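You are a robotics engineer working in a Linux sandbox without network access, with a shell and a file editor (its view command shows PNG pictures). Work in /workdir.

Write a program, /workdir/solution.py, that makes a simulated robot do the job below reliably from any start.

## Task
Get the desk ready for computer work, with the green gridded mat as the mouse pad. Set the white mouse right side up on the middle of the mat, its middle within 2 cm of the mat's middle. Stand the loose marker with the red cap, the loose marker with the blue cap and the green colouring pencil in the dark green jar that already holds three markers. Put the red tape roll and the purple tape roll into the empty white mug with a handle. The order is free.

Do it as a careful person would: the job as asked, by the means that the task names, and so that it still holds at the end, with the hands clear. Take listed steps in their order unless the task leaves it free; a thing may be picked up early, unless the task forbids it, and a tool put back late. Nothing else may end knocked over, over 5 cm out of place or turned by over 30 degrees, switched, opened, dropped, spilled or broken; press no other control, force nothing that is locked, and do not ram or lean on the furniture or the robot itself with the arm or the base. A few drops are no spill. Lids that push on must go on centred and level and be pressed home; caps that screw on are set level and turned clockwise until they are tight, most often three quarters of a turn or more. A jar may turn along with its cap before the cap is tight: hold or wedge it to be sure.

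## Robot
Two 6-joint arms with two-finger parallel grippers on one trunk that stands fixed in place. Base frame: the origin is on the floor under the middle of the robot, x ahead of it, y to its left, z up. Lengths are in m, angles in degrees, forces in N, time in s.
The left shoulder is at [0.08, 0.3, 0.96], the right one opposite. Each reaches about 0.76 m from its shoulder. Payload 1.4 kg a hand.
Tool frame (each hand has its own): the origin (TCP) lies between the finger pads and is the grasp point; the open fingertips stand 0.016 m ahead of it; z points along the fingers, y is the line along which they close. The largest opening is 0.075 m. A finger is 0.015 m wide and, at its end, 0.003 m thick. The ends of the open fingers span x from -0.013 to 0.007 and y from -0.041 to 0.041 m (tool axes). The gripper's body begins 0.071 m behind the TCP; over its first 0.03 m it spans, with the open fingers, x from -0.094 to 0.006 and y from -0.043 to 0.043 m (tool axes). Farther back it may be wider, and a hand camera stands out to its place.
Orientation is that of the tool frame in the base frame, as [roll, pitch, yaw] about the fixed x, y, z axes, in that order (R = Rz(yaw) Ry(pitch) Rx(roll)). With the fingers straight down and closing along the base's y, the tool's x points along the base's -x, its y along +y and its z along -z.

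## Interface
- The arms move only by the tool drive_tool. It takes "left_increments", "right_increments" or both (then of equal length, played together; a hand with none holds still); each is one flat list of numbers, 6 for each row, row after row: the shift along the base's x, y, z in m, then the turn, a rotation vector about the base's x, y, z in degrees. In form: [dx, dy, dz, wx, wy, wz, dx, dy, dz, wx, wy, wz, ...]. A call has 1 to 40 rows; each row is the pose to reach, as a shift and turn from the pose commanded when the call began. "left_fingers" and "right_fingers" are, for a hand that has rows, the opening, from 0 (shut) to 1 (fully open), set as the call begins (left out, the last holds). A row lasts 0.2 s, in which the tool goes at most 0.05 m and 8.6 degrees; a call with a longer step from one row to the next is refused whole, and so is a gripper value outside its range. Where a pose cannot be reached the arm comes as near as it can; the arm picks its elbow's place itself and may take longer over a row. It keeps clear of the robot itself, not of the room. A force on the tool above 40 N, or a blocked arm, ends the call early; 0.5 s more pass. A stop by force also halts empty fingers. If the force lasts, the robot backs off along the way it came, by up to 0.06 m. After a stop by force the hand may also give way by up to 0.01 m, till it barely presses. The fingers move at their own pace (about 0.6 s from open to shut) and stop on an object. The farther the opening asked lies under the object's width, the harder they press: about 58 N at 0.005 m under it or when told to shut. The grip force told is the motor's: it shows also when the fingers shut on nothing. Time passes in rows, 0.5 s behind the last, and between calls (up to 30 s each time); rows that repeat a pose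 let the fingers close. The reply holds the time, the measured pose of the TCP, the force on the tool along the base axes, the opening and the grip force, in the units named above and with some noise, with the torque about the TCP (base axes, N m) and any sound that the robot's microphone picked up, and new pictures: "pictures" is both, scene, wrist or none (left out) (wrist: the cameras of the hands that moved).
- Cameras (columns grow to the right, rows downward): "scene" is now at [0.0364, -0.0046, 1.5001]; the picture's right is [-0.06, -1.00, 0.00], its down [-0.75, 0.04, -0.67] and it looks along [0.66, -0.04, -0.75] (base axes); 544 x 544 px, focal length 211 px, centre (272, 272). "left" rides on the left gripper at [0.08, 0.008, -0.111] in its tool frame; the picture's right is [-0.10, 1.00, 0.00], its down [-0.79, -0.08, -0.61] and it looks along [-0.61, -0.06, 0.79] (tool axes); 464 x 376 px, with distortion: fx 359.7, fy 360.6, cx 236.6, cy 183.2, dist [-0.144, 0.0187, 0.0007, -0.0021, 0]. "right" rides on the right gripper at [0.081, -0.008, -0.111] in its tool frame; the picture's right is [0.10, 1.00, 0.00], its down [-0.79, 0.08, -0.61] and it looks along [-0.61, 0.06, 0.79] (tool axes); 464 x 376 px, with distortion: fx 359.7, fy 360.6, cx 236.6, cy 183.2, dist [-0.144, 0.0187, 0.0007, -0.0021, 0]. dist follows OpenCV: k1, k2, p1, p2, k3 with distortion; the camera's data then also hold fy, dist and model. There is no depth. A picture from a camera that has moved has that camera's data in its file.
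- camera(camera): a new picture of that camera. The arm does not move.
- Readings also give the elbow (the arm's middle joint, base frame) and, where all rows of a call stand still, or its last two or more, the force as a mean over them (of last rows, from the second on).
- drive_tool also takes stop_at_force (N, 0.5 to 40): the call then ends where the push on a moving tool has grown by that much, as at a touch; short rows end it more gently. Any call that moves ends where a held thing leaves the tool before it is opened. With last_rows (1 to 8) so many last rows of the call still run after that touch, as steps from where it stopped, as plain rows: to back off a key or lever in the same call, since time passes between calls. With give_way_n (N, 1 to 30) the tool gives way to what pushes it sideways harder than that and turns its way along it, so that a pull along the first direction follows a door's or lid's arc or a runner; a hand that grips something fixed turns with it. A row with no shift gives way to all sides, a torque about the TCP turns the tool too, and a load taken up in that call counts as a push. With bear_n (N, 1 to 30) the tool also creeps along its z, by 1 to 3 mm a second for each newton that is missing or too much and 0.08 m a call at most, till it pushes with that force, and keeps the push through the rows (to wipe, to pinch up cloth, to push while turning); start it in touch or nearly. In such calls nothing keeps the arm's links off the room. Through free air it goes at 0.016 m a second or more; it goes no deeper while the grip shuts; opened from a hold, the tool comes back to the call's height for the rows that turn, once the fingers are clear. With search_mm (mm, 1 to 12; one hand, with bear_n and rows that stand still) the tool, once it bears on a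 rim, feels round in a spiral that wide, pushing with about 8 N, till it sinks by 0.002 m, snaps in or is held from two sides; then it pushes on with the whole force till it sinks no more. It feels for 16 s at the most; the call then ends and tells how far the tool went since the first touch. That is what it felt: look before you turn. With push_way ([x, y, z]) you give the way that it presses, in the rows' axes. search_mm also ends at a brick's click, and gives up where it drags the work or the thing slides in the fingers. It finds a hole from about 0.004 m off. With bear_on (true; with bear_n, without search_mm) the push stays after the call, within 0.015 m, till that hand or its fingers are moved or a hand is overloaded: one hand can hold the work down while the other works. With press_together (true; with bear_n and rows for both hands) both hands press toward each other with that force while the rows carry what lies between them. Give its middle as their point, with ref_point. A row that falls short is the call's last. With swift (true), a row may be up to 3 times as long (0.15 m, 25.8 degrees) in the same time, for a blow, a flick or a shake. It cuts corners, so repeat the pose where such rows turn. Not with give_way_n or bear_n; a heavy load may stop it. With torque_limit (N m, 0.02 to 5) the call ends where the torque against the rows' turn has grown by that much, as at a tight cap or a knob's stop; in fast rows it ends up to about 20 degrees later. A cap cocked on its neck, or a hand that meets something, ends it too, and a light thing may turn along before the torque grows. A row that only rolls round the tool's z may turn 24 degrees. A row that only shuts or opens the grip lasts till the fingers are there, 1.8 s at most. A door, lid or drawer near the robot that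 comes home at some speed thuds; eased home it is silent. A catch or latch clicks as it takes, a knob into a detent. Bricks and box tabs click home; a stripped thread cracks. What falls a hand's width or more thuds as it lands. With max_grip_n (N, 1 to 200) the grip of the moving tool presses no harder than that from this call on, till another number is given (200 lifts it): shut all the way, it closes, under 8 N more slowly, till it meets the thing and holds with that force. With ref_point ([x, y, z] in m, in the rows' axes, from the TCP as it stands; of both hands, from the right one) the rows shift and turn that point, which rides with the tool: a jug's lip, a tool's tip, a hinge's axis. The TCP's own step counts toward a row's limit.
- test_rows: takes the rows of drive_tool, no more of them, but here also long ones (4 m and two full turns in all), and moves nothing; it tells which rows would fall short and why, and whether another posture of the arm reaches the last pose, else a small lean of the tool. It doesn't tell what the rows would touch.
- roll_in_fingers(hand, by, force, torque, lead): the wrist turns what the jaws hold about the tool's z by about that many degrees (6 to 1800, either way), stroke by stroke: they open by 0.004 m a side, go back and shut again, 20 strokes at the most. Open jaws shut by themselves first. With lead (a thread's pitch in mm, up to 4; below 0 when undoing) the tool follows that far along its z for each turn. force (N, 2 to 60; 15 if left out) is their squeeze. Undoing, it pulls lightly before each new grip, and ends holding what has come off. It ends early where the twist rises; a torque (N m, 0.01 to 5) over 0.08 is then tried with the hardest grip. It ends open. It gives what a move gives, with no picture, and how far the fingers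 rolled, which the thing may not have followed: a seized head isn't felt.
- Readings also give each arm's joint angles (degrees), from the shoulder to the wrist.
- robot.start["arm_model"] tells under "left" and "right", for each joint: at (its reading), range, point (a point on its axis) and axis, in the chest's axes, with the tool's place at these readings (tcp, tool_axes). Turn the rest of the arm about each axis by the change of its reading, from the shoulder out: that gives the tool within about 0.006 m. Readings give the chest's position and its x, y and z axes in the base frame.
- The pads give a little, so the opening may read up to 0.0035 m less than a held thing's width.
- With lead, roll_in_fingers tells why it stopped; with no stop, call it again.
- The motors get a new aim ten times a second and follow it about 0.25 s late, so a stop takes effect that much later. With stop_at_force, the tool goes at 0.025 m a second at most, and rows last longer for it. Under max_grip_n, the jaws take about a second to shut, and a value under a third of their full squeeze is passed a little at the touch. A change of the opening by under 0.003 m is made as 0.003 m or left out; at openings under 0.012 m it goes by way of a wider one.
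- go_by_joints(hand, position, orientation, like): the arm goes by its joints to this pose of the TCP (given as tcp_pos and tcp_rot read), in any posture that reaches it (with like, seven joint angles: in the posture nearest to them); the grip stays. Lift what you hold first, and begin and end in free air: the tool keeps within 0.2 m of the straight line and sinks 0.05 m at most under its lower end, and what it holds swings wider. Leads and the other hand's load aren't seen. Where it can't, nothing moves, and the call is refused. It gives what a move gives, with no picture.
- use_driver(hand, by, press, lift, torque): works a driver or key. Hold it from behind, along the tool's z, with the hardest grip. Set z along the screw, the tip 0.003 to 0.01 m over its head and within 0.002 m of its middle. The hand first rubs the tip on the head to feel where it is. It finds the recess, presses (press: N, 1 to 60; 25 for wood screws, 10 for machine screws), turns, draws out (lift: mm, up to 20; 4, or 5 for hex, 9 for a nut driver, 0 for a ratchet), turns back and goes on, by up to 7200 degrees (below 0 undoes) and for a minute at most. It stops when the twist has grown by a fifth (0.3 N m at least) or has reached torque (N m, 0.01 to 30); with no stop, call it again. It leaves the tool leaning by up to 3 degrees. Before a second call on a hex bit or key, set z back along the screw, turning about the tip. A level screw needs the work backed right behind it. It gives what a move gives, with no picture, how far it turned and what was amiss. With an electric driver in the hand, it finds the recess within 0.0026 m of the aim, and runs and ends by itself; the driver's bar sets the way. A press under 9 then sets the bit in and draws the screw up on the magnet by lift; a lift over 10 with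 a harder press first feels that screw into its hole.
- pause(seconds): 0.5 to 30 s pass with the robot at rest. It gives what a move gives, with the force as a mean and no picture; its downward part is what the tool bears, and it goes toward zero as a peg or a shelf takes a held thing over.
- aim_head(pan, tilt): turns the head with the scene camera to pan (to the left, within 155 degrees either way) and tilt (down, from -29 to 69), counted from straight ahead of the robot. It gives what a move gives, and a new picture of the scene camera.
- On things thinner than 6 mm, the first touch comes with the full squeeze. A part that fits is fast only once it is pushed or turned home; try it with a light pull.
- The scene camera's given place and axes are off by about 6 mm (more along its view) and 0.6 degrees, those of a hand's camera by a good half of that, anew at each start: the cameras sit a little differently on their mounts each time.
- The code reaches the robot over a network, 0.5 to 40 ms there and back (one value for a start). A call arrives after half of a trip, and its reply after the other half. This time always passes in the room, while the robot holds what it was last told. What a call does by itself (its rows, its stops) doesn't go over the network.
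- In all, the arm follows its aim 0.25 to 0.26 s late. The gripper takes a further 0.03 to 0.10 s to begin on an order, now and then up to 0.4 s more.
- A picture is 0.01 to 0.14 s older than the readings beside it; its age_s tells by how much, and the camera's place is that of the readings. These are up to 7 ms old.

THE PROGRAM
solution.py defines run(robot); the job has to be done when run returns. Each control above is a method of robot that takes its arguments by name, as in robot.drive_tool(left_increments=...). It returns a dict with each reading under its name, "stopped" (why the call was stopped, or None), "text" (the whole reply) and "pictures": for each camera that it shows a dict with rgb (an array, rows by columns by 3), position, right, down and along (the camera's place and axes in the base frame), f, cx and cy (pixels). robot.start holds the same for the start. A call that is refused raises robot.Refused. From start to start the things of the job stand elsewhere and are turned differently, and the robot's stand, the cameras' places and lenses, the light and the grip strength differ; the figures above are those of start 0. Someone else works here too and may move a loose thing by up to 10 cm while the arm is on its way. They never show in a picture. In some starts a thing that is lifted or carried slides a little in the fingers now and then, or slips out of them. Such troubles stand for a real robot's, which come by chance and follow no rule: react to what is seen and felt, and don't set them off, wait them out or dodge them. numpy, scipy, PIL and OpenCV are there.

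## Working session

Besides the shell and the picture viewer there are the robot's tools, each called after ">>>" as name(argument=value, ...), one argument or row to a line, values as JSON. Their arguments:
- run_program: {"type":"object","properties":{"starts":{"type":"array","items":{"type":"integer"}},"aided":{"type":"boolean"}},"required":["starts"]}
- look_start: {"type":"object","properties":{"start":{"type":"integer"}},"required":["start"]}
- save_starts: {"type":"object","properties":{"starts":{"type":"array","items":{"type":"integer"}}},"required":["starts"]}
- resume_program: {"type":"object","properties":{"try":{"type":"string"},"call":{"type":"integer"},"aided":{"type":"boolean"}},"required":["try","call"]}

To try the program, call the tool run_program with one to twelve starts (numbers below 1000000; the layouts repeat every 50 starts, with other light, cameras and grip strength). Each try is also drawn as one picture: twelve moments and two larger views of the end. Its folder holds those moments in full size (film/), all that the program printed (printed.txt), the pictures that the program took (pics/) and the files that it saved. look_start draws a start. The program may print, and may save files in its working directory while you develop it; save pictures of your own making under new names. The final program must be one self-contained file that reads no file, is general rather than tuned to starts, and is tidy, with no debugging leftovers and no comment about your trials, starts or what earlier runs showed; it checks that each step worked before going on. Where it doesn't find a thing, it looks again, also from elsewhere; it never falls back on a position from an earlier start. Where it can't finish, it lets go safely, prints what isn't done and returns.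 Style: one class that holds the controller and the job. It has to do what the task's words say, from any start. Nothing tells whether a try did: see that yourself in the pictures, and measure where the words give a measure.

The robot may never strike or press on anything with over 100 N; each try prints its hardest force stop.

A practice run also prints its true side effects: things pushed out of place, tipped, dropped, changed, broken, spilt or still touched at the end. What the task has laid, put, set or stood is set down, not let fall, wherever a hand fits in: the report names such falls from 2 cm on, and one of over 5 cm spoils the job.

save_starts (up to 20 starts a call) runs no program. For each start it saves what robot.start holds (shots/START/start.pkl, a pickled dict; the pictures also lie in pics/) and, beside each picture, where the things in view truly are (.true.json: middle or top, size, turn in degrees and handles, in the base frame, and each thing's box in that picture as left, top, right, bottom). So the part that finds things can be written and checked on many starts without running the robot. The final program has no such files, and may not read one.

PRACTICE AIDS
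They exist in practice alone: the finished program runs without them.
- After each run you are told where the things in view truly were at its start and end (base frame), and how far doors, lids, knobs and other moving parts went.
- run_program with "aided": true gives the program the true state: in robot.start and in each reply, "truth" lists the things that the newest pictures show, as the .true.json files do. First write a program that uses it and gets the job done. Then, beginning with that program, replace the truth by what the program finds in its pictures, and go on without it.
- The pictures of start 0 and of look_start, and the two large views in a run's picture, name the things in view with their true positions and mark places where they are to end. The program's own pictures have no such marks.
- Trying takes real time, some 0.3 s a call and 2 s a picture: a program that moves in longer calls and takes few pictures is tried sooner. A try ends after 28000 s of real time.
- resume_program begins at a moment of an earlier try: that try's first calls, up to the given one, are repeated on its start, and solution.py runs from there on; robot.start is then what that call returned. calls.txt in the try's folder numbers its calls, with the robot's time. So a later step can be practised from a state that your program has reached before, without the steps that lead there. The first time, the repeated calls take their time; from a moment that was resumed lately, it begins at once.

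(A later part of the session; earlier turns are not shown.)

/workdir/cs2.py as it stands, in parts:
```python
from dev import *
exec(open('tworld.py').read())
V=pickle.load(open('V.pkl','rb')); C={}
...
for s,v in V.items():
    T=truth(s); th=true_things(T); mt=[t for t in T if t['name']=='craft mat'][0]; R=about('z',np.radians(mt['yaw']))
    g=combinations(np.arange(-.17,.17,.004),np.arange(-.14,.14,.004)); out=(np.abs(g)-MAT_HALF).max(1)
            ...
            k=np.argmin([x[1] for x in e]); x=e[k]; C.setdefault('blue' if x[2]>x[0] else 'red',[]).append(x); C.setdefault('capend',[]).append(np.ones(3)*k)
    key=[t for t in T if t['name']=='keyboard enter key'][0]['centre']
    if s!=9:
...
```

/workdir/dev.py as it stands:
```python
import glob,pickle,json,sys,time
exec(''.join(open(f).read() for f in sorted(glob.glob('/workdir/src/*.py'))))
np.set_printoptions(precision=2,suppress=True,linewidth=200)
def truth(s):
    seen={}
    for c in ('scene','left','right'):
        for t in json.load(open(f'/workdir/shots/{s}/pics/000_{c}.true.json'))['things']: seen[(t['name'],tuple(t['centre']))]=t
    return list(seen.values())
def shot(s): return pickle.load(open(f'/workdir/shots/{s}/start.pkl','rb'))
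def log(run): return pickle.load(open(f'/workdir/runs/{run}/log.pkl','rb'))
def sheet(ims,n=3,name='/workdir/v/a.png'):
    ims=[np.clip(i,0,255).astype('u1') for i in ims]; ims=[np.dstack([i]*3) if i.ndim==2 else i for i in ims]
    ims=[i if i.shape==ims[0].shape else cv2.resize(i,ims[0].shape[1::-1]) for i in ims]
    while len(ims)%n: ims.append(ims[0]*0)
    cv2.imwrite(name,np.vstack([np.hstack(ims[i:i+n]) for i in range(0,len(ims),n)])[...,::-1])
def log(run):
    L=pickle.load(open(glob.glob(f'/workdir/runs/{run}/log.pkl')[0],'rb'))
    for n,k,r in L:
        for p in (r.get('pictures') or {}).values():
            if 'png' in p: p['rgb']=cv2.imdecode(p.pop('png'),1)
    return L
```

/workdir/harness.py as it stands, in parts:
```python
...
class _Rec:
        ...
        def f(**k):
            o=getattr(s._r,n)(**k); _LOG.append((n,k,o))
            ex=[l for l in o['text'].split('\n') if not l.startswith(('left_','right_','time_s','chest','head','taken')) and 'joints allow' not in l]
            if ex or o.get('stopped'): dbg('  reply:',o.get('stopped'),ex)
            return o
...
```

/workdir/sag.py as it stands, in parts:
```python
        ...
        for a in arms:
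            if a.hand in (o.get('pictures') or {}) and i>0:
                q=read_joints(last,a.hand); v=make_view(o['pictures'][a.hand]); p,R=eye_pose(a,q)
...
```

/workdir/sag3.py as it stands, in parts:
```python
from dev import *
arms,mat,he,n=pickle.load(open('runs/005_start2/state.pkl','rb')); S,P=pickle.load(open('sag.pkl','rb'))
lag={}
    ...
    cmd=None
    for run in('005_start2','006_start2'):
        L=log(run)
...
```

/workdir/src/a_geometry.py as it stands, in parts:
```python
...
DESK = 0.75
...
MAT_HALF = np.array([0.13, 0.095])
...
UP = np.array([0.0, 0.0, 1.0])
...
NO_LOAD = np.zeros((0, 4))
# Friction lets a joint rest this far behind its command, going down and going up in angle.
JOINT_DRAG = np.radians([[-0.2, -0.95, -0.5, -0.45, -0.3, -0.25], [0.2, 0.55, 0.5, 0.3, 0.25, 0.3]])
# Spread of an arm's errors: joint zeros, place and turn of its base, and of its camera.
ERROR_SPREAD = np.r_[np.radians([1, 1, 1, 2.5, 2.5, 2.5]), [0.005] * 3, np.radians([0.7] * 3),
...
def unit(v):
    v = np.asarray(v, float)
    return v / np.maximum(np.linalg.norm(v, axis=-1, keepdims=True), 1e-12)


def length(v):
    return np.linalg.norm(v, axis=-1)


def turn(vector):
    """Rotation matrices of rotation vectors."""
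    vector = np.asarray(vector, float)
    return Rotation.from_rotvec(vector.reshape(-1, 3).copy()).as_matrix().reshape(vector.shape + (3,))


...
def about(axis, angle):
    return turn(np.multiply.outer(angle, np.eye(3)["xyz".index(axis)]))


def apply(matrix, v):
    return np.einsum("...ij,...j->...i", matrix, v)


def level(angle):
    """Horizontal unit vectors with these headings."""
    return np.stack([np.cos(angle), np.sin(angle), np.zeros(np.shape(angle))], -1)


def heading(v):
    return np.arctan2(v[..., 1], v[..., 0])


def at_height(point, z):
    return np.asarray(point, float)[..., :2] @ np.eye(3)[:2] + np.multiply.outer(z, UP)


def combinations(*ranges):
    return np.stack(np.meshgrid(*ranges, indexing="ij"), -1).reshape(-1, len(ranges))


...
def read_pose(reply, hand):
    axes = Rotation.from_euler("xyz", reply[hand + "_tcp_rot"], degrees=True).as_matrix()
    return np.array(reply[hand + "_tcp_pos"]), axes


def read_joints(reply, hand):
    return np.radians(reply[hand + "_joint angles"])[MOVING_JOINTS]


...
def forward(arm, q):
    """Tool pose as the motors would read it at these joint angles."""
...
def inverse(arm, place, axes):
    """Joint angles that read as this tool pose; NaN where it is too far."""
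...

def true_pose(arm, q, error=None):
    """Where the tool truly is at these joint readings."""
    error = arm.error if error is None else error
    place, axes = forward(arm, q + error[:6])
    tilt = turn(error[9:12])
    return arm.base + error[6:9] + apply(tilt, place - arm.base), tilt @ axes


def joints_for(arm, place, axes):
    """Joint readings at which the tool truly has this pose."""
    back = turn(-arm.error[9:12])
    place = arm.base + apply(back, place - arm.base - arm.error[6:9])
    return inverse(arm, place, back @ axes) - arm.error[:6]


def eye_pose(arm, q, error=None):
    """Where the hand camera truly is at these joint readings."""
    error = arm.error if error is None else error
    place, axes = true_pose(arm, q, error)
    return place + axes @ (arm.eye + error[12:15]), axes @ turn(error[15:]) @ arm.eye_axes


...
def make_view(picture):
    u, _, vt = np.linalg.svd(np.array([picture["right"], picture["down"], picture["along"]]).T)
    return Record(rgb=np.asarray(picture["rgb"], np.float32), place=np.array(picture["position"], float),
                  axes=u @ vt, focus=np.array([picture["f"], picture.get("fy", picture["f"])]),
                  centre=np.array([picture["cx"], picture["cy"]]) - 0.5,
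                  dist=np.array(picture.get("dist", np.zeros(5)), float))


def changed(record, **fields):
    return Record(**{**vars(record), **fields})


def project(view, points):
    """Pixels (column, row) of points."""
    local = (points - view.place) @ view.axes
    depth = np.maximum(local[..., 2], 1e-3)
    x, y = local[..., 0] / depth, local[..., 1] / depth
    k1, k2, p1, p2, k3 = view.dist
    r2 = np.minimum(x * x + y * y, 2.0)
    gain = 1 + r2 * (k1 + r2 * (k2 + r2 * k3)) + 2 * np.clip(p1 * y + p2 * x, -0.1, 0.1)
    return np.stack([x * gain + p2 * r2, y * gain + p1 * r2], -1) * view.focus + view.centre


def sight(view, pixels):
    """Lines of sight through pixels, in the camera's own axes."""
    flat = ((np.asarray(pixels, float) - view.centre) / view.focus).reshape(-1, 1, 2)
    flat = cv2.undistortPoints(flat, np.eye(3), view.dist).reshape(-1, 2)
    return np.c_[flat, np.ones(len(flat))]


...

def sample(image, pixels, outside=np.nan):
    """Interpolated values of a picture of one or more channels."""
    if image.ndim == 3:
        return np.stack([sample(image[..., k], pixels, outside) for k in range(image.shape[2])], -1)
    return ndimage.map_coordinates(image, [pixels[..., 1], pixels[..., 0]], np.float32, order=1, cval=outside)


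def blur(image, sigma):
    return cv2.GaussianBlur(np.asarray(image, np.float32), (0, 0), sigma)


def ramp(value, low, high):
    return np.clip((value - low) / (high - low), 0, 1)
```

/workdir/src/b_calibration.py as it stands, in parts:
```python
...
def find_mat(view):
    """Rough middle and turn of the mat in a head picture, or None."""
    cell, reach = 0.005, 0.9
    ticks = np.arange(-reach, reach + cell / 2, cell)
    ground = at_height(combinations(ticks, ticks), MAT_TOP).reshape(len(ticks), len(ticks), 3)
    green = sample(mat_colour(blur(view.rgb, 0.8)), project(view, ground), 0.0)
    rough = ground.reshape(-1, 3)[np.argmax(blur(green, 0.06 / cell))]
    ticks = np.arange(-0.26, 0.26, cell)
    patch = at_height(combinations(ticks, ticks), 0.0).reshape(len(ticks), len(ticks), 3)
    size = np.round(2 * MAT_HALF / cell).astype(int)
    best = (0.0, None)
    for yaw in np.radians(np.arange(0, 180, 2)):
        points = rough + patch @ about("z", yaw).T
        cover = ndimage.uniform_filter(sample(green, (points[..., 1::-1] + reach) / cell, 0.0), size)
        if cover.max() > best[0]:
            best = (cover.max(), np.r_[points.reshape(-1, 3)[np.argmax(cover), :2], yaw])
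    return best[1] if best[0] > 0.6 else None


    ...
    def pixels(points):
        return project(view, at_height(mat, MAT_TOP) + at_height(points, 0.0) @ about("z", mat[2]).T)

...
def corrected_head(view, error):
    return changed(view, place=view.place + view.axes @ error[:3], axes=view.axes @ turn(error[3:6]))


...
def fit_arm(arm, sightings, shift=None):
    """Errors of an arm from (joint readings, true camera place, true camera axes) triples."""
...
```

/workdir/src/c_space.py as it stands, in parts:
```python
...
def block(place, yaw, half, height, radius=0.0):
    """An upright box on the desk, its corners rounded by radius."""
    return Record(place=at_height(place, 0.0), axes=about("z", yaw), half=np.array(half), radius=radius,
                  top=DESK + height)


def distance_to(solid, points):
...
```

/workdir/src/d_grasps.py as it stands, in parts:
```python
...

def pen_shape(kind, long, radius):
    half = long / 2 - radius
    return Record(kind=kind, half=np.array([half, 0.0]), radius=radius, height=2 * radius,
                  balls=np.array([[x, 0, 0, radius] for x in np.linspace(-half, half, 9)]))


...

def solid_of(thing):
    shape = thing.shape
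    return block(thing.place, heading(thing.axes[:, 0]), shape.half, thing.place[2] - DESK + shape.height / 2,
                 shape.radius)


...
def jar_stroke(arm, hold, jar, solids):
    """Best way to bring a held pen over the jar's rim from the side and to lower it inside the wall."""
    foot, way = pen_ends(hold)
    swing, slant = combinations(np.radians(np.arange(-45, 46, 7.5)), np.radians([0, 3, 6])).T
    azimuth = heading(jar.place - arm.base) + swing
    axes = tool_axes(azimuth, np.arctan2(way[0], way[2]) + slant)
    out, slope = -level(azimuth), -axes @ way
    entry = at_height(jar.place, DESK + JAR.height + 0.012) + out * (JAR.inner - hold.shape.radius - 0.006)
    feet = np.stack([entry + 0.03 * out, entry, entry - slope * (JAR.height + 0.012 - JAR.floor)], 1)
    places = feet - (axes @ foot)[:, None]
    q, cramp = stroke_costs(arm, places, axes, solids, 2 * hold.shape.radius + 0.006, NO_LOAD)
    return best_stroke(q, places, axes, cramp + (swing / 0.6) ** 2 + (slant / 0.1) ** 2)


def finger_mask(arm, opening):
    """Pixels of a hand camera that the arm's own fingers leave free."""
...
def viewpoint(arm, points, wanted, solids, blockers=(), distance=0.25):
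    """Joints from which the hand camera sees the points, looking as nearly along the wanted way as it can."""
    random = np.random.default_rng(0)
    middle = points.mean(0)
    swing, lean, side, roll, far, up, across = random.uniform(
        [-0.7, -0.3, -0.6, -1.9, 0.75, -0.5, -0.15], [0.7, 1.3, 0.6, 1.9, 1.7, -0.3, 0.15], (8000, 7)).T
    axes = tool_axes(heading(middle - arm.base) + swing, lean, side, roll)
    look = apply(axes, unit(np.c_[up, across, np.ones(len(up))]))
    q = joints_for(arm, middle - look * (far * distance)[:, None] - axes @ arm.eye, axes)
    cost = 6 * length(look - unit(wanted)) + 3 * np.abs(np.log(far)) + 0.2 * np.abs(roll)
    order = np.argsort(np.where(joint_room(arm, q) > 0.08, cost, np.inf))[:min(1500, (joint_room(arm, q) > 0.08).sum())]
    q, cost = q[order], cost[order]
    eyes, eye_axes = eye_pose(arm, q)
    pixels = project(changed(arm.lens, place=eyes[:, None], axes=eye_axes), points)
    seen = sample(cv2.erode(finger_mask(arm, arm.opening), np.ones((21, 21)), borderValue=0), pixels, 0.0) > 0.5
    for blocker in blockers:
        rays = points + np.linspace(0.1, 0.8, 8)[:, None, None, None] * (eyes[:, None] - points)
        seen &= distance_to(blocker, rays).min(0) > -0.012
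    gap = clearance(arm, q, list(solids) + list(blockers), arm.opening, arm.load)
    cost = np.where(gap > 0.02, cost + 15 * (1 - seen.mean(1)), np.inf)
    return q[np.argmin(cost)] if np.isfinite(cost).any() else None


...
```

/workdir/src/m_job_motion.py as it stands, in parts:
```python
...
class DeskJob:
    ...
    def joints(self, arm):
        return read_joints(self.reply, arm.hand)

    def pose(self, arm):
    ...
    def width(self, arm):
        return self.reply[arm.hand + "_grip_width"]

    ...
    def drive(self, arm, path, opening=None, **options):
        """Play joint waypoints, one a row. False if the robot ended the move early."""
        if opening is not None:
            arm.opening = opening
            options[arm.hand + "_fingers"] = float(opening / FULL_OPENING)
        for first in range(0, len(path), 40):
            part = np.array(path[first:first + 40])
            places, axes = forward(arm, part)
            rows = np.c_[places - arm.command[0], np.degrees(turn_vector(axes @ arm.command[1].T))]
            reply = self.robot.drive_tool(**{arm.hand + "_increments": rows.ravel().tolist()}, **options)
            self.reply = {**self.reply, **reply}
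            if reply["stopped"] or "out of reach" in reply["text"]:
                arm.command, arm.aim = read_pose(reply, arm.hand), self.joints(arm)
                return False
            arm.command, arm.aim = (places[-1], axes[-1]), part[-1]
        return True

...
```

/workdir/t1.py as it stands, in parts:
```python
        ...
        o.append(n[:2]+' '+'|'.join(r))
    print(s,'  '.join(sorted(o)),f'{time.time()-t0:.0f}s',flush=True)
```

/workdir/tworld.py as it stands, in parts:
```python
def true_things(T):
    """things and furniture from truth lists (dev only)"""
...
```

```bash
cd /workdir && python3 - <<'E'
s=open('src/a_geometry.py').read()
s=s.replace('''JOINT_DRAG = np.radians([[-0.2, -0.95, -0.5, -0.45, -0.3, -0.25], [0.2, 0.55, 0.5, 0.3, 0.25, 0.3]])
''','''JOINT_DRAG = np.radians([[-0.33, -1.0, -0.5, -0.45, -0.35, -0.3], [0.33, 0.62, 0.5, 0.3, 0.3, 0.35]])
# The gears' play lets a joint trail its motor's reading by this much.
JOINT_PLAY = np.radians([0.13, 0.07, 0.0, 0.0, 0.06, 0.05])
''')
s=s.replace('''def true_pose(arm, q, error=None):
    """Where the tool truly is at these joint readings."""
    error = arm.error if error is None else error
    place, axes = forward(arm, q + error[:6])
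''','''def sag(arm, q):
    """How far the joints give under the arm's own weight."""
    hand = 1.6 * np.sin(q[..., 1:4].sum(-1))
    elbow = hand + 5.1 * np.sin(q[..., 1] + q[..., 2] - arm.crook)
    shoulder = elbow + 8.5 * np.sin(q[..., 1])
    return np.stack([shoulder, elbow, hand], -1) * [0.0007, 0.001, 0.0025] @ np.eye(6)[1:4]


def true_pose(arm, q, error=None):
    """Where the tool truly is at these joint readings."""
    error = arm.error if error is None else error
    place, axes = forward(arm, q + sag(arm, q) + error[:6])
''')
s=s.replace('''    return inverse(arm, place, back @ axes) - arm.error[:6]
''','''    q = inverse(arm, place, back @ axes) - arm.error[:6]
    return q - sag(arm, q - sag(arm, q))
''')
a=s.index('def sample('); b=s.index('def blur(')
s=s[:a]+'''def sample(image, pixels, outside=0.0):
    """Interpolated values of a picture of up to four channels."""
    flat = np.reshape(pixels, (-1, 2)).astype(np.float32)
    rows = np.pad(flat, ((0, 1024 - len(flat) % 1024), (0, 0))).reshape(-1, 1024, 2)
    values = cv2.remap(np.asarray(image, np.float32), rows, None, cv2.INTER_LINEAR, borderValue=(outside,) * 4)
    return values.reshape((-1,) + image.shape[2:])[:len(flat)].reshape(pixels.shape[:-1] + image.shape[2:])


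'''+s[b:]
s=s.replace("local = (points - view.place) @ view.axes","local = (points - view.place) @ view.axes")
open('src/a_geometry.py','w').write(s)
import re
for f in('b_calibration','d_grasps'):
    s=open(f'src/{f}.py').read(); s=re.sub(r'(sample\(.*\)), 0\.0\)',r'\1)',s).replace('/ cell, 0.0)','/ cell)').replace('pixels, 0.0) > 0.5','pixels) > 0.5'); open(f'src/{f}.py','w').write(s)
s=open('src/m_job_motion.py').read()
s=s.replace('''        return read_joints(self.reply, arm.hand)
''','''        q = read_joints(self.reply, arm.hand)
        return q - JOINT_PLAY * np.clip((arm.aim - q) / np.radians(0.12), -1, 1)
''').replace("read_pose(reply, arm.hand), self.joints(arm)","read_pose(reply, arm.hand), read_joints(reply, arm.hand)")
open('src/m_job_motion.py','w').write(s)
E
grep -n "sample(" src/*.py
cat > src/e_finding.py <<'E'
# ---------------------------------------------------------------- finding things

def desk_tone(view, mat):
    """Logarithm of the desk's colour round the mat, which serves as the grey card."""
    local = combinations(np.arange(-0.17, 0.17, 0.004), np.arange(-0.14, 0.14, 0.004))
    beyond = (np.abs(local) - MAT_HALF).max(1)
    ring = at_height(mat, DESK) + at_height(local[(beyond > 0.008) & (beyond < 0.035)], 0.0) @ about("z", mat[2]).T
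    return np.log(np.median(sample(view.rgb, project(view, ring)), 0) + 6)


def painted(view, tone, free=None):
    """The view with a map for each colour that matters; free marks the pixels to go by."""
    logs = np.log(blur(view.rgb, 0.6) + 6)
    r, g, b = np.moveaxis(logs - tone + [0.16, 0.0, -0.09], -1, 0)
    warm, cool, light = r - g, b - g, (r + g + b) / 3
    colours = dict(
        red=ramp(warm, 0.3, 0.55) * ramp(cool, -0.4, -0.25) * ramp(cool, 0.3, 0.18) * ramp(r, -1.6, -1.1),
        blue=ramp(cool - warm, 0.25, 0.55) * ramp(warm, 0.05, -0.1) * ramp(cool, 0.05, 0.25),
        purple=ramp(cool, 0.06, 0.2) * ramp(warm, -0.05, 0.06),
        green=ramp(cool, -0.2, -0.6) * ramp(warm, 0.12, -0.05),
        olive=ramp(cool, -0.18, -0.35) * ramp(warm, 0.25, 0.1) * ramp(warm, -0.65, -0.45) * ramp(light, -0.1, -0.4),
        white=ramp(np.abs(warm), 0.18, 0.08) * ramp(np.abs(cool), 0.24, 0.14) * ramp(light, -0.7, -0.2),
        dark=ramp(light, -0.8, -1.2),
        wood=ramp(np.abs(warm - 0.17), 0.13, 0.07) * ramp(np.abs(cool + 0.1), 0.15, 0.09) * ramp(light, -0.7, -0.4))
    free = np.ones(light.shape) if free is None else free
    return changed(view, logs=np.dstack([logs, free]).astype(np.float32), colours=colours)


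def edges_of(shape, eye):
    """Edges of a shape seen from places in its own axes.

    Gives points and outward directions for each place, and for each point its part
    (0 or 1, for the two colours) and whether the background lies beyond it.
    """
    ring = level(np.arange(24) * np.pi / 12)
    if shape.kind == "pen":
        side = unit(np.cross([1.0, 0.0, 0.0], eye))[:, None]
        along, part, ends = shape.stations, shape.parts, shape.ends
        outward = np.concatenate([side + 0 * along[:, None], -side + 0 * along[:, None],
                                  np.zeros_like(side) + np.outer(ends[:, 1], [1, 0, 0])], 1)
        points = np.outer(np.r_[along, along, ends[:, 0]], [1, 0, 0]) + outward * shape.radius * [0, 1, 1]
        return points, outward, np.r_[part, part, np.zeros(len(ends), int)], np.ones(points.shape[1])
    if shape.kind == "mouse":
        look = unit(eye / shape.dome)[:, None]
        across = unit(np.cross(look, [0.1, 0.0, 0.0]))
        outward = ring[:, :1] * across + ring[:, 1:2] * np.cross(look, across)
        points = outward * shape.dome + (shape.height / 2 - shape.dome[2]) * UP
        return points, outward / shape.dome, np.zeros(24, int), np.ones(24)
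    top = np.sign(eye[:, None, 2:]) * shape.height / 2 * UP
    behind = (eye @ ring.T < shape.radius)[..., None]
    flank = level(heading(eye)[:, None] + np.outer(np.arccos(np.minimum(shape.radius / length(eye[:, :2]), 1)), [1, -1]))
    flank = np.repeat(flank, len(shape.stations), 1)
    points = np.concatenate([shape.radius * ring + np.where(behind, top, -top), shape.inner * ring + top,
                             shape.radius * flank + np.outer(np.tile(shape.stations, 2), UP)], 1)
    outward = np.concatenate([ring + 0 * top, -ring + 0 * top, flank], 1)
    part = np.r_[np.zeros(24, int), np.ones(24, int), np.zeros(flank.shape[1], int)]
    return points, outward, part, 1 - part


def match(view, thing, places, axes, reach):
    """How well each pose of a thing explains the picture, and the share of its edges in sight."""
    eye = apply(axes.transpose(0, 2, 1), view.place - places)
    points, outward, part, backed = edges_of(thing.shape, eye)
    rays = points - eye[:, None]
    outward = unit(outward - unit(rays) * (outward * unit(rays)).sum(-1, keepdims=True))
    step = np.maximum(reach, 1.0 * length(rays) / view.focus[0])[..., None]
    inner, outer = (project(view, places[:, None] + (points + outward * way) @ axes.transpose(0, 2, 1))
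                    for way in (-np.minimum(step, thing.shape.thin), step))
    within, without = sample(view.logs, inner), sample(view.logs, outer)
    seen = np.minimum(within[..., 3], without[..., 3]) > 0.99
    edge = np.sqrt(np.minimum(length((within - without)[..., :3]), 1.5))
    score = 1.0
    for k, colour in enumerate(thing.colours):
        mine = part == k
        inside, outside = (sample(view.colours[colour], pixels[:, mine]) if colour else 1.0 for pixels in (inner, outer))
        gain = inside * (edge[:, mine] + 0.4 * backed[mine]) - 0.5 * outside * backed[mine]
        score = score * np.maximum(np.where(seen[:, mine], gain, 0.35).mean(1), 0.02)
    return score ** (1 / len(thing.colours)), seen.mean(1)


def best_pose(view, thing, starts, moves, pull=0.0):
    """The thing at the pose that best explains the picture.

    The search begins at starts (shifts and turns from its present pose) and goes on
    along the given moves, in ever smaller steps; pull favours poses near the present one.
    """
    random = np.random.default_rng(0)
    trials = starts
    for size in 0.6 ** np.arange(7):
        places, axes = thing.place + trials[:, :3], turn(trials[:, 3:]) @ thing.axes
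        parts = [match(view, thing, places[k:k + 4000], axes[k:k + 4000], 0.003 * size) for k in range(0, len(trials), 4000)]
        score, seen = np.concatenate(parts, 1)
        order = np.argsort(pull * length(trials * [1, 1, 2, 0.05, 0.05, 0.05]) - score)[:max(3, int(40 * size))]
        trials = np.r_[trials[order], trials[random.choice(order, 500)] + size * random.normal(size=(500, len(moves))) @ moves]
    return changed(thing, place=places[order[0]], axes=axes[order[0]], score=score[order[0]], seen=seen[order[0]])


def sliding(shape):
    """Steps in which a thing may lie differently on the desk."""
    moves = np.diag([0.003, 0.003, 0, 0, 0, 0.003 / max(1.5 * shape.half[0], 1e-9)])
    return moves[[0, 1, 5] if shape.half[0] else [0, 1]]


def search_desk(view, thing, desk, taken=()):
    """The thing at its likeliest place on the desk, away from the taken places."""
    shape, cell = thing.shape, 0.004
    ticks = [np.arange(-half, half, cell) for half in desk.half + shape.overhang]
    ground = at_height(desk.place + at_height(combinations(*ticks), 0.0) @ desk.axes.T, DESK + shape.height / 2)
    colour = sample(view.colours[thing.colours[0]], project(view, ground)).reshape(len(ticks[0]), -1)
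    size = 0.5 * shape.radius / cell
    likely = (blur(colour, size) - 0.7 * blur(colour, 3 * size + 1)).ravel()
    for solid in taken:
        likely[distance_to(solid, ground) < 0] = -1
    yaws = {"pen": np.radians(np.arange(0, 360 if shape.anchor else 180, 4)),
            "mouse": np.radians(np.arange(0, 180, 15))}.get(shape.kind, np.zeros(1))
    cells, yaw = combinations(np.argsort(-likely)[:shape.tries], yaws).T
    starts = np.c_[ground[cells.astype(int)] - shape.anchor * level(yaw), np.outer(yaw, UP)]
    return best_pose(view, changed(thing, place=np.zeros(3), axes=np.eye(3)), starts, sliding(shape))


def search_near(view, thing, moves, spread):
    """The thing at its likeliest pose within some steps of the present one."""
    starts = np.random.default_rng(0).uniform(-1, 1, (4000, len(moves))) * spread @ moves
    return best_pose(view, thing, np.r_[starts, starts[:500] / 3], moves, 3.0)


def find_desk(view, mat, bearing):
    """The free part of the desk, and blocks for the wall and for what stands to either side."""
    cell = 0.004
    ahead, aside = np.arange(-0.4, 0.45, cell), np.arange(-0.55, 0.55, cell)
    local = at_height(combinations(ahead, aside), 0.0).reshape(len(ahead), len(aside), 3)

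    def plan(colour, yaw):
        return sample(view.colours[colour], project(view, at_height(mat, DESK) + local @ about("z", yaw).T))

    def steps(yaw):
        slope = ndimage.gaussian_filter1d(plan("wood", yaw)[:, np.abs(aside) < 0.32].mean(1), 1.0, order=1)
        return slope * (ahead < -0.03), -slope * (ahead > 0.06)

    yaw = max(bearing + np.radians(np.arange(-45, 45, 0.5)), key=lambda yaw: sum(step.max() for step in steps(yaw)))
    front, back = (ahead[np.argmax(step)] for step in steps(yaw))
    rows = (ahead > front) & (ahead < back)
    wood = plan("wood", yaw)[rows].mean(0)
    right = aside[np.argmax(np.cumsum(0.3 - wood) * (aside < -0.1))]

    def box(near, far, low, high, height):
        middle = at_height(mat, 0.0) + about("z", yaw) @ [(near + far) / 2, (low + high) / 2, 0]
        return block(middle, yaw, ((far - near) / 2, (high - low) / 2), height)

    def corner(colour, deep, wide):
        """Near right corner of the best patch of a colour left of the mat."""
        picture = plan(colour, yaw)
        n, m = int(deep / cell), int(wide / cell)
        kernel = np.zeros((n + 4, m + 2), np.float32)
        kernel[4:, 2:], kernel[4:, :2], kernel[:4, 2:] = 1 / (n * m), -0.2 / n, -0.08 / m
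        fit = cv2.filter2D(picture, -1, kernel, anchor=(2, 4), borderType=cv2.BORDER_CONSTANT)
        fit *= np.outer((ahead > front) & (ahead < back - 0.8 * deep), (aside > 0.1) & (aside < 0.42))
        i, j = np.unravel_index(np.argmax(fit), fit.shape)
        return (ahead[i] - cell / 2, aside[j] - cell / 2) if fit[i, j] > 0.4 else None

    furniture = [box(back + 0.02, back + 0.5, -1.0, 1.0, 1.0), box(front - 0.05, back, right - 0.5, right - 0.045, 0.17)]
    keyboard, stand = corner("white", 0.11, 0.09), corner("dark", 0.17, 0.009)
    if keyboard:
        furniture.append(box(keyboard[0], keyboard[0] + 0.125, keyboard[1], keyboard[1] + 0.4, 0.016))
    if stand:
        furniture.append(box(stand[0], back, stand[1], stand[1] + 0.3, 0.155))
    left = min([found[1] for found in (keyboard, stand) if found] + [0.35])
    return box(front + 0.008, back, right, left, 0.0), furniture


E
python3 - <<'E'
s=open('/workdir/src/d_grasps.py').read()
a=s.index('def pen_shape'); b=s.index('def solid_of')
s=s[:a]+'''def pen_shape(long, radius, stations, parts, ends, anchor):
    """A pen along x. Its side edges are sought at the stations; ends bound its coloured parts."""
    half = long / 2 - radius
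    return Record(kind="pen", half=np.array([half, 0.0]), radius=radius, height=2 * radius, thin=0.8 * radius,
                  stations=np.array(stations), parts=np.array(parts), ends=np.array(ends), anchor=anchor,
                  overhang=0.05, tries=200, balls=np.array([[x, 0, 0, radius] for x in np.linspace(-half, half, 9)]))


def round_shape(kind, radius, inner, height):
    return Record(kind=kind, half=np.zeros(2), radius=radius, inner=inner, height=height, thin=0.004, anchor=0.0,
                  stations=np.linspace(-0.4, 0.4, int(height / 0.012)) * height, overhang=0.0, tries=4000,
                  balls=np.c_[(radius - height / 2) * level(np.arange(8) * np.pi / 4), np.full(8, height / 2)])


MARKER = pen_shape(0.14, 0.0065, np.r_[-0.065, np.linspace(0.032, 0.064, 6), np.linspace(-0.054, 0.022, 9)],
                   [0] * 7 + [1] * 9, [[0.07, 1], [0.07, 1], [0.027, -1], [-0.07, -1]], 0.048)
PENCIL = pen_shape(0.158, 0.0035, np.linspace(-0.068, 0.068, 18), [0] * 18, [[0.073, 1], [-0.073, -1]] * 2, 0.0)
ROLL = round_shape("roll", 0.023, 0.014, 0.015)
MUG = round_shape("mug", 0.04, 0.036, 0.095)
JAR = round_shape("jar", 0.036, 0.033, 0.1)
CANDLE = round_shape("candle", 0.04, 0.04, 0.08)
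MOUSE = Record(kind="mouse", half=np.array([0.0185, 0.0]), radius=0.029, height=0.033, thin=0.01, anchor=0.0,
               dome=np.array([0.0475, 0.029, 0.02]), overhang=0.0, tries=1500,
               balls=np.array([[x, y, 0, 0.0165] for x, y in ((0.031, 0), (-0.031, 0), (0, 0.0125), (0, -0.0125))]))
VESSEL_FLOOR = DESK + 0.005


'''+s[b:]
s=s.replace("(JAR.height + 0.012 - JAR.floor)","(DESK + JAR.height + 0.012 - VESSEL_FLOOR)")
open('/workdir/src/d_grasps.py','w').write(s)
E
cat > p1.py <<'E'
from dev import *
exec(open('tworld.py').read())
V=pickle.load(open('V.pkl','rb')); ims=[]
TH=[Record(name=n,shape=s,colours=c) for n,s,c in [('mug',MUG,('white',None)),('jar',JAR,('olive',None)),('candle',CANDLE,('dark',None)),('red roll',ROLL,('red','red')),('purple',ROLL,('purple','purple')),('red m',MARKER,('red','white')),('blue m',MARKER,('blue','white')),('pencil',PENCIL,('green',)),('mouse',MOUSE,('white',))]]
def draw(im,v,t,f=lambda p:p):
    pts=edges_of(t.shape,((v.place-t.place)@t.axes)[None])[0][0]@t.axes.T+t.place
    for p in f(project(v,pts)): cv2.circle(im,tuple(np.round(p*4).astype(int).tolist()),4,(255,255,0),-1,cv2.LINE_AA,2)
if __name__=='__main__':
  for s in (map(int,sys.argv[1].split(',')) if len(sys.argv)>1 else V):
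    T=truth(s); th=true_things(T); mt=[t for t in T if t['name']=='craft mat'][0]; mat=np.r_[mt['centre'][:2],np.radians(mt['yaw'])]
    th['mug'].place=th['mug'].place-th['mug'].axes[:,0]*.0185
    t0=time.time(); v=painted(V[s],desk_tone(V[s],mat)); desk,F=find_desk(v,mat,heading(mat)); key=np.array([t for t in T if t['name']=='keyboard enter key'][0]['centre'])
    loc=lambda b:((b.place-key)@desk.axes)[:2]
    o=[f'yaw {np.degrees(heading(desk.axes[:,0])):.1f} desk {((loc(desk)-desk.half)*1000).round()}{((loc(desk)+desk.half)*1000).round()}']+[str(((loc(b)-b.half)*1000).round()) for b in F[2:]]
    o2=[]
    for t in TH:
        r=search_desk(v,t,desk); c=[u for u in th.values() if u.shape is t.shape]
        e=min([length((u.place-r.place)[:2]) for u in c]) if c else 0
        o2.append(f'{t.name} {r.score:.2f}/{e*1000:.0f}')
    print(s,*o,f'{time.time()-t0:.0f}s'); print('    ',' | '.join(o2),flush=True)
E
python3 p1.py
```

```text
src/a_geometry.py:233:def sample(image, pixels, outside=0.0):
src/b_calibration.py:13:    green = sample(mat_colour(blur(view.rgb, 0.8)), project(view, ground))
src/b_calibration.py:21:        cover = ndimage.uniform_filter(sample(green, (points[..., 1::-1] + reach) / cell), size)
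src/b_calibration.py:36:    rgb = sample(view.rgb, pixels(local[:, None] + offsets[:, None] * normals[:, None]))
src/b_calibration.py:129:    rgb = sample(blur(view.rgb, 1.5), pixels)
src/b_calibration.py:156:        across = (sample(slope, project(view, points - trials[:, None])) * normals).sum(-1)
src/d_grasps.py:175:    seen = sample(cv2.erode(finger_mask(arm, arm.opening), np.ones((21, 21)), borderValue=0), pixels) > 0.5
0 yaw -0.4 desk [ -95. -818.][281. -72.] [-61. -48.] [ 27. -72.] 4s
     mug 0.67/3 | jar 0.73/7 | candle 0.76/0 | red roll 0.99/2 | purple 1.05/2 | red m 1.10/3 | blue m 0.87/1 | pencil 0.41/366 | mouse 1.15/3
1 yaw 0.0 desk [-100. -616.][280. -46.] [-66. -46.] [ 74. -26.] 4s
     mug 0.63/5 | jar 0.85/4 | candle 0.66/0 | red roll 0.95/2 | purple 1.17/2 | red m 1.17/2 | blue m 0.99/2 | pencil 0.74/6 | mouse 1.05/2
2 yaw 0.3 desk [ -98. -746.][282. -44.] [-64. -44.] [ 32. -20.] 4s
     mug 0.65/6 | jar 0.85/9 | candle 0.63/0 | red roll 1.01/3 | purple 1.05/2 | red m 1.11/2 | blue m 0.77/5 | pencil 0.54/5 | mouse 1.02/2
3 yaw -0.4 desk [ -92. -798.][284. -48.] [-62. -48.] [ 86. -28.] 4s
     mug 0.70/3 | jar 0.72/5 | candle 0.75/0 | red roll 1.25/1 | purple 1.14/1 | red m 1.09/1 | blue m 1.00/3 | pencil 0.74/11 | mouse 1.07/1
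4 yaw -1.0 desk [ -95. -819.][285. -45.] [-61. -45.] [ 99. -21.] 4s
     mug 0.76/3 | jar 0.72/3 | candle 0.81/0 | red roll 1.24/2 | purple 1.10/1 | red m 1.25/0 | blue m 1.19/3 | pencil 0.82/8 | mouse 1.19/3
5 yaw -0.4 desk [ -95. -698.][281. -48.] [-61. -48.] [23. 68.] 3s
     mug 0.69/3 | jar 0.73/4 | candle 0.76/0 | red roll 0.77/3 | purple 1.16/2 | red m 1.06/2 | blue m 0.81/1 | pencil 0.50/15 | mouse 1.19/4
6 yaw -1.4 desk [ -90. -801.][286. -47.] [-56. -47.] [20. 53.] 4s
     mug 0.64/1 | jar 0.74/7 | candle 0.72/0 | red roll 0.99/1 | purple 1.12/4 | red m 1.17/1 | blue m 1.05/3 | pencil 0.73/11 | mouse 1.08/4
7 yaw -0.3 desk [ -91. -750.][281. -44.] [-61. -44.] [ 99. -24.] 4s
     mug 0.74/5 | jar 0.73/5 | candle 0.78/0 | red roll 1.01/2 | purple 1.14/1 | red m 1.21/5 | blue m 1.16/7 | pencil 0.97/5 | mouse 0.97/1
8 yaw -0.6 desk [ -98. -616.][286. -46.] [-60. -46.] [84. 94.] 3s
     mug 0.64/3 | jar 0.84/5 | candle 0.63/0 | red roll 1.06/4 | purple 0.76/6 | red m 0.99/4 | blue m 0.93/3 | pencil 0.58/7 | mouse 0.93/1
9 yaw 45.8 desk [-101. -615.][ 275. -153.] [ -47. -153.] 4s
     mug 0.68/4 | jar 0.71/3 | candle 0.60/0 | red roll 0.72/2 | purple 0.08/76 | red m 1.05/1 | blue m 0.97/4 | pencil 0.56/7 | mouse 0.86/345
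10 yaw -0.2 desk [ -96. -730.][284. -48.] [-62. -48.] [ 34. -20.] 4s
     mug 0.60/3 | jar 0.72/5 | candle 0.61/0 | red roll 0.91/2 | purple 1.03/3 | red m 1.04/1 | blue m 0.95/2 | pencil 0.60/10 | mouse 0.93/1
11 yaw -0.7 desk [ -97. -733.][287. -43.] [-59. -43.] [ 73. -23.] 4s
     mug 0.60/4 | jar 0.74/8 | candle 0.70/0 | red roll 0.83/1 | purple 1.08/2 | red m 1.05/6 | blue m 0.81/3 | pencil 0.48/9 | mouse 1.02/4
12 yaw 0.6 desk [-100. -398.][284. -48.] [-66. -48.] [ 2. 68.] 4s
     mug 0.42/384 | jar 0.75/6 | candle 0.65/0 | red roll 0.84/3 | purple 1.04/3 | red m 0.56/27 | blue m 0.10/366 | pencil 0.34/522 | mouse 0.97/2
13 yaw -0.2 desk [ -96. -730.][284. -48.] [-62. -48.] [ 34. -24.] 4s
     mug 0.61/3 | jar 0.72/6 | candle 0.59/0 | red roll 0.95/2 | purple 0.98/0 | red m 1.05/0 | blue m 0.94/1 | pencil 0.63/14 | mouse 1.02/1
14 yaw -0.7 desk [ -93. -753.][283. -43.] [-59. -43.] [  1. 109.] 3s
     mug 0.63/3 | jar 0.82/6 | candle 0.80/0 | red roll 0.84/1 | purple 1.04/2 | red m 1.06/1 | blue m 0.83/2 | pencil 0.59/347 | mouse 1.18/5
15 yaw -0.1 desk [ -97. -612.][279. -46.] [-63. -46.] [121. -26.] 4s
     mug 0.64/4 | jar 0.76/4 | candle 0.58/0 | red roll 0.93/3 | purple 1.09/1 | red m 1.15/3 | blue m 0.88/3 | pencil 0.68/7 | mouse 0.99/1
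16 yaw -0.2 desk [ -92. -709.][280. -47.] [-58. -47.] [ 30. -27.] 4s
     mug 0.78/5 | jar 0.78/5 | candle 0.66/0 | red roll 1.05/2 | purple 1.19/1 | red m 1.17/2 | blue m 1.06/3 | pencil 0.75/8 | mouse 1.14/2
17 yaw 0.3 desk [-103. -830.][285. -44.] [-65. -44.] [ 95. -24.] 4s
     mug 0.61/8 | jar 0.68/6 | candle 0.86/0 | red roll 0.74/3 | purple 1.05/3 | red m 0.93/7 | blue m 0.83/6 | pencil 0.32/10 | mouse 1.01/1
18 yaw -0.1 desk [ -97. -646.][279. -48.] [-59. -48.] [ 97. -28.] 3s
     mug 0.73/4 | jar 0.78/3 | candle 0.67/0 | red roll 1.12/2 | purple 1.12/2 | red m 1.18/1 | blue m 1.17/2 | pencil 0.82/7 | mouse 1.16/2
19 yaw -0.2 desk [ -96. -714.][280. -48.] [-62. -48.] [ 78. -28.] 4s
     mug 0.78/6 | jar 0.72/5 | candle 0.70/0 | red roll 1.12/2 | purple 1.15/2 | red m 1.25/2 | blue m 1.20/2 | pencil 0.71/8 | mouse 1.29/2
20 yaw -0.4 desk [ -95. -398.][281. -48.] [-61. -48.] [-13.  76.] 3s
     mug 0.44/445 | jar 0.66/6 | candle 0.64/0 | red roll 1.12/3 | purple 1.03/1 | red m 0.75/12 | blue m 0.08/484 | pencil 0.45/289 | mouse 1.10/4
21 yaw -0.7 desk [ -93. -737.][283. -43.] [-59. -43.] [ 97. -23.] 3s
     mug 0.71/2 | jar 0.75/7 | candle 0.64/0 | red roll 1.11/1 | purple 1.09/3 | red m 1.17/1 | blue m 1.00/2 | pencil 0.51/5 | mouse 1.14/4
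22 yaw -0.2 desk [ -96. -750.][284. -44.] [-62. -44.] [ 30. -24.] 3s
     mug 0.74/4 | jar 0.83/4 | candle 0.65/0 | red roll 1.19/2 | purple 1.21/2 | red m 1.26/1 | blue m 1.26/4 | pencil 0.89/6 | mouse 1.05/2
23 yaw -0.2 desk [ -96. -714.][280. -48.] [-62. -48.] [ 70. -28.] 3s
     mug 0.71/4 | jar 0.79/4 | candle 0.69/0 | red roll 1.17/3 | purple 1.13/2 | red m 1.20/2 | blue m 1.13/3 | pencil 0.86/7 | mouse 1.19/2
24 yaw -0.2 desk [ -92. -802.][280. -48.] [-58. -48.] [ 82. -28.] 4s
     mug 0.68/4 | jar 0.78/3 | candle 0.89/0 | red roll 0.88/1 | purple 1.11/1 | red m 1.14/2 | blue m 0.99/3 | pencil 0.93/9 | mouse 1.34/3
25 yaw 0.1 desk [-100. -740.][284. -46.] [-66. -46.] [ 94. -18.] 3s
     mug 0.73/40 | jar 0.74/9 | candle 0.81/0 | red roll 1.12/1 | purple 1.01/3 | red m 1.11/6 | blue m 1.03/2 | pencil 0.51/7 | mouse 0.98/3
26 yaw -0.1 desk [ -97. -702.][279. -48.] [-63. -48.] [ 97. -24.] 4s
     mug 0.70/5 | jar 0.76/5 | candle 0.81/0 | red roll 1.10/3 | purple 1.10/1 | red m 1.22/2 | blue m 1.15/2 | pencil 0.75/9 | mouse 1.08/1
27 yaw 0.3 desk [ -98. -750.][278. -44.] [-64. -44.] [ 28. -28.] 3s
     mug 0.74/7 | jar 0.74/4 | candle 0.69/0 | red roll 1.14/4 | purple 1.17/3 | red m 1.12/3 | blue m 0.98/4 | pencil 0.60/7 | mouse 1.16/0
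28 yaw -0.7 desk [ -93. -709.][287. -43.] [-59. -43.] [101. -23.] 3s
     mug 0.70/2 | jar 0.78/4 | candle 0.80/0 | red roll 1.10/1 | purple 1.13/1 | red m 1.27/2 | blue m 1.20/1 | pencil 0.90/8 | mouse 1.06/3
29 yaw -0.9 desk [ -92. -613.][284. -23.] [-58.  81.] [ 66. -23.] 3s
     mug 0.63/4 | jar 0.72/4 | candle 0.60/0 | red roll 0.84/3 | purple 0.93/4 | red m 0.98/2 | blue m 0.76/1 | pencil 0.41/14 | mouse 1.20/6
30 yaw -1.7 desk [ -92. -745.][292. -47.] [-58. -47.] [102. -19.] 3s
     mug 0.67/2 | jar 0.84/8 | candle 0.85/0 | red roll 1.02/1 | purple 1.00/6 | red m 1.12/5 | blue m 0.98/4 | pencil 0.52/7 | mouse 1.10/5
31 yaw -0.2 desk [ -98. -616.][282. -46.] [-64. -46.] [-36.  62.] 4s
     mug 0.70/4 | jar 0.79/8 | candle 0.60/0 | red roll 0.91/2 | purple 0.68/1 | red m 1.06/1 | blue m 0.85/2 | pencil 0.53/328 | mouse 1.18/1
32 yaw -0.2 desk [ -96. -746.][288. -48.] [-62. -48.] [ 38. -24.] 3s
     mug 0.56/4 | jar 0.66/8 | candle 0.75/0 | red roll 0.67/1 | purple 0.90/1 | red m 0.98/1 | blue m 0.50/8 | pencil 0.23/395 | mouse 1.02/2
33 yaw -0.2 desk [-100. -762.][284. -44.] [-62. -44.] [ 38. -24.] 3s
     mug 0.51/6 | jar 0.76/6 | candle 0.78/0 | red roll 0.80/2 | purple 0.99/1 | red m 0.97/1 | blue m 0.55/1 | pencil 0.46/349 | mouse 0.99/2
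34 yaw -0.6 desk [ -98. -714.][286. -48.] [-64. -48.] [104. -20.] 4s
     mug 0.66/8 | jar 0.84/7 | candle 0.81/0 | red roll 1.05/1 | purple 0.98/3 | red m 1.00/4 | blue m 0.89/2 | pencil 0.45/360 | mouse 1.09/4
35 yaw -0.7 desk [ -97. -745.][287. -43.] [-59. -43.] [ 97. -23.] 3s
     mug 0.67/3 | jar 0.77/7 | candle 0.64/0 | red roll 1.10/1 | purple 1.13/3 | red m 1.14/5 | blue m 0.98/2 | pencil 0.79/5 | mouse 1.13/3
```

```bash
cd /workdir && cat > p2.py <<'E'
from p1 import *
arms,mat,he,n=pickle.load(open('runs/005_start2/state.pkl','rb')); S,P=pickle.load(open('sag.pkl','rb'))
for a in arms: a.load=NO_LOAD; a.error=fit_arm(a,[s[:3] for s in S[a.hand]]) *np.r_[np.ones(12),np.ones(6)] if 0 else a.error
L=log('006_start2'); hv=corrected_head(make_view(L[1][2]['pictures']['scene']),he); tone=desk_tone(hv,mat)
th=true_things(L[1][2]['truth']); th['mug'].place=th['mug'].place-th['mug'].axes[:,0]*.0185
def view(i):
    o=L[i][2]; c=[c for c in o['pictures']][0]; a=arms[c=='right']; q=read_joints(o,c); q=q-sag(a,q); p,R=eye_pose(a,q)
    return painted(changed(make_view(o['pictures'][c]),place=p,axes=R),tone,finger_mask(a,o[c+'_grip_width']))
D={t.name:t for t in TH}
jobs=[(3,'red roll','r0'),(114,'purple','r1'),(29,'red m','m0'),(56,'blue m','m1'),(83,'pencil','pencil'),(162,'mouse','mouse'),(26,'mug','mug'),(41,'jar','jar'),(158,'candle',None)]
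if __name__=='__main__':
  ims=[]
  for i,n,k in jobs:
    v=view(i); u=th[k] if k else Record(place=np.array([.66,-.045,.79]),axes=np.eye(3)); t=changed(D[n],place=u.place+[-.0025,0,0]+(np.array([.003,.011,0]) if n=='mug' else 0),axes=u.axes)
    r=search_near(v,t,np.r_[sliding(t.shape),[[0,0,.001,0,0,0]]],4); print(n,round(r.score,2),round(r.seen,2),(r.place-t.place)*1000)
    c=project(v,r.place if t.shape.kind!='pen' else r.place+r.axes[:,0]*.045); z=3 if t.shape in(ROLL,) else 2.2 if t.shape.kind in('pen','mouse') else 1.7
    M=np.array([[z,0,230-z*c[0]],[0,z,230-z*max(c[1],230/z)]]); im=cv2.warpAffine(v.rgb,M,(460,460),flags=cv2.INTER_CUBIC).clip(0,255).astype('u1')
    draw(im,v,r,lambda p:p*z+M[:,2]); ims.append(im)
  sheet(ims,3)
E
python3 p2.py
```

```text
red roll 0.86 1.0 [-2.88 -0.66 -0.23]
purple 0.96 1.0 [-0.97 -1.13  3.89]
red m 0.71 0.58 [-3.38  2.63 -4.89]
blue m 0.72 0.56 [-1.31  0.44 -3.07]
pencil 0.57 0.5 [-2.73  2.95 -1.15]
mouse 0.91 0.92 [-1.03  0.24  6.3 ]
mug 0.61 0.69 [-2.22  0.42  4.54]
jar 0.68 0.86 [ 3.22 -7.61 -2.24]
candle 0.31 0.83 [ 1.88 -7.97  7.31]
```

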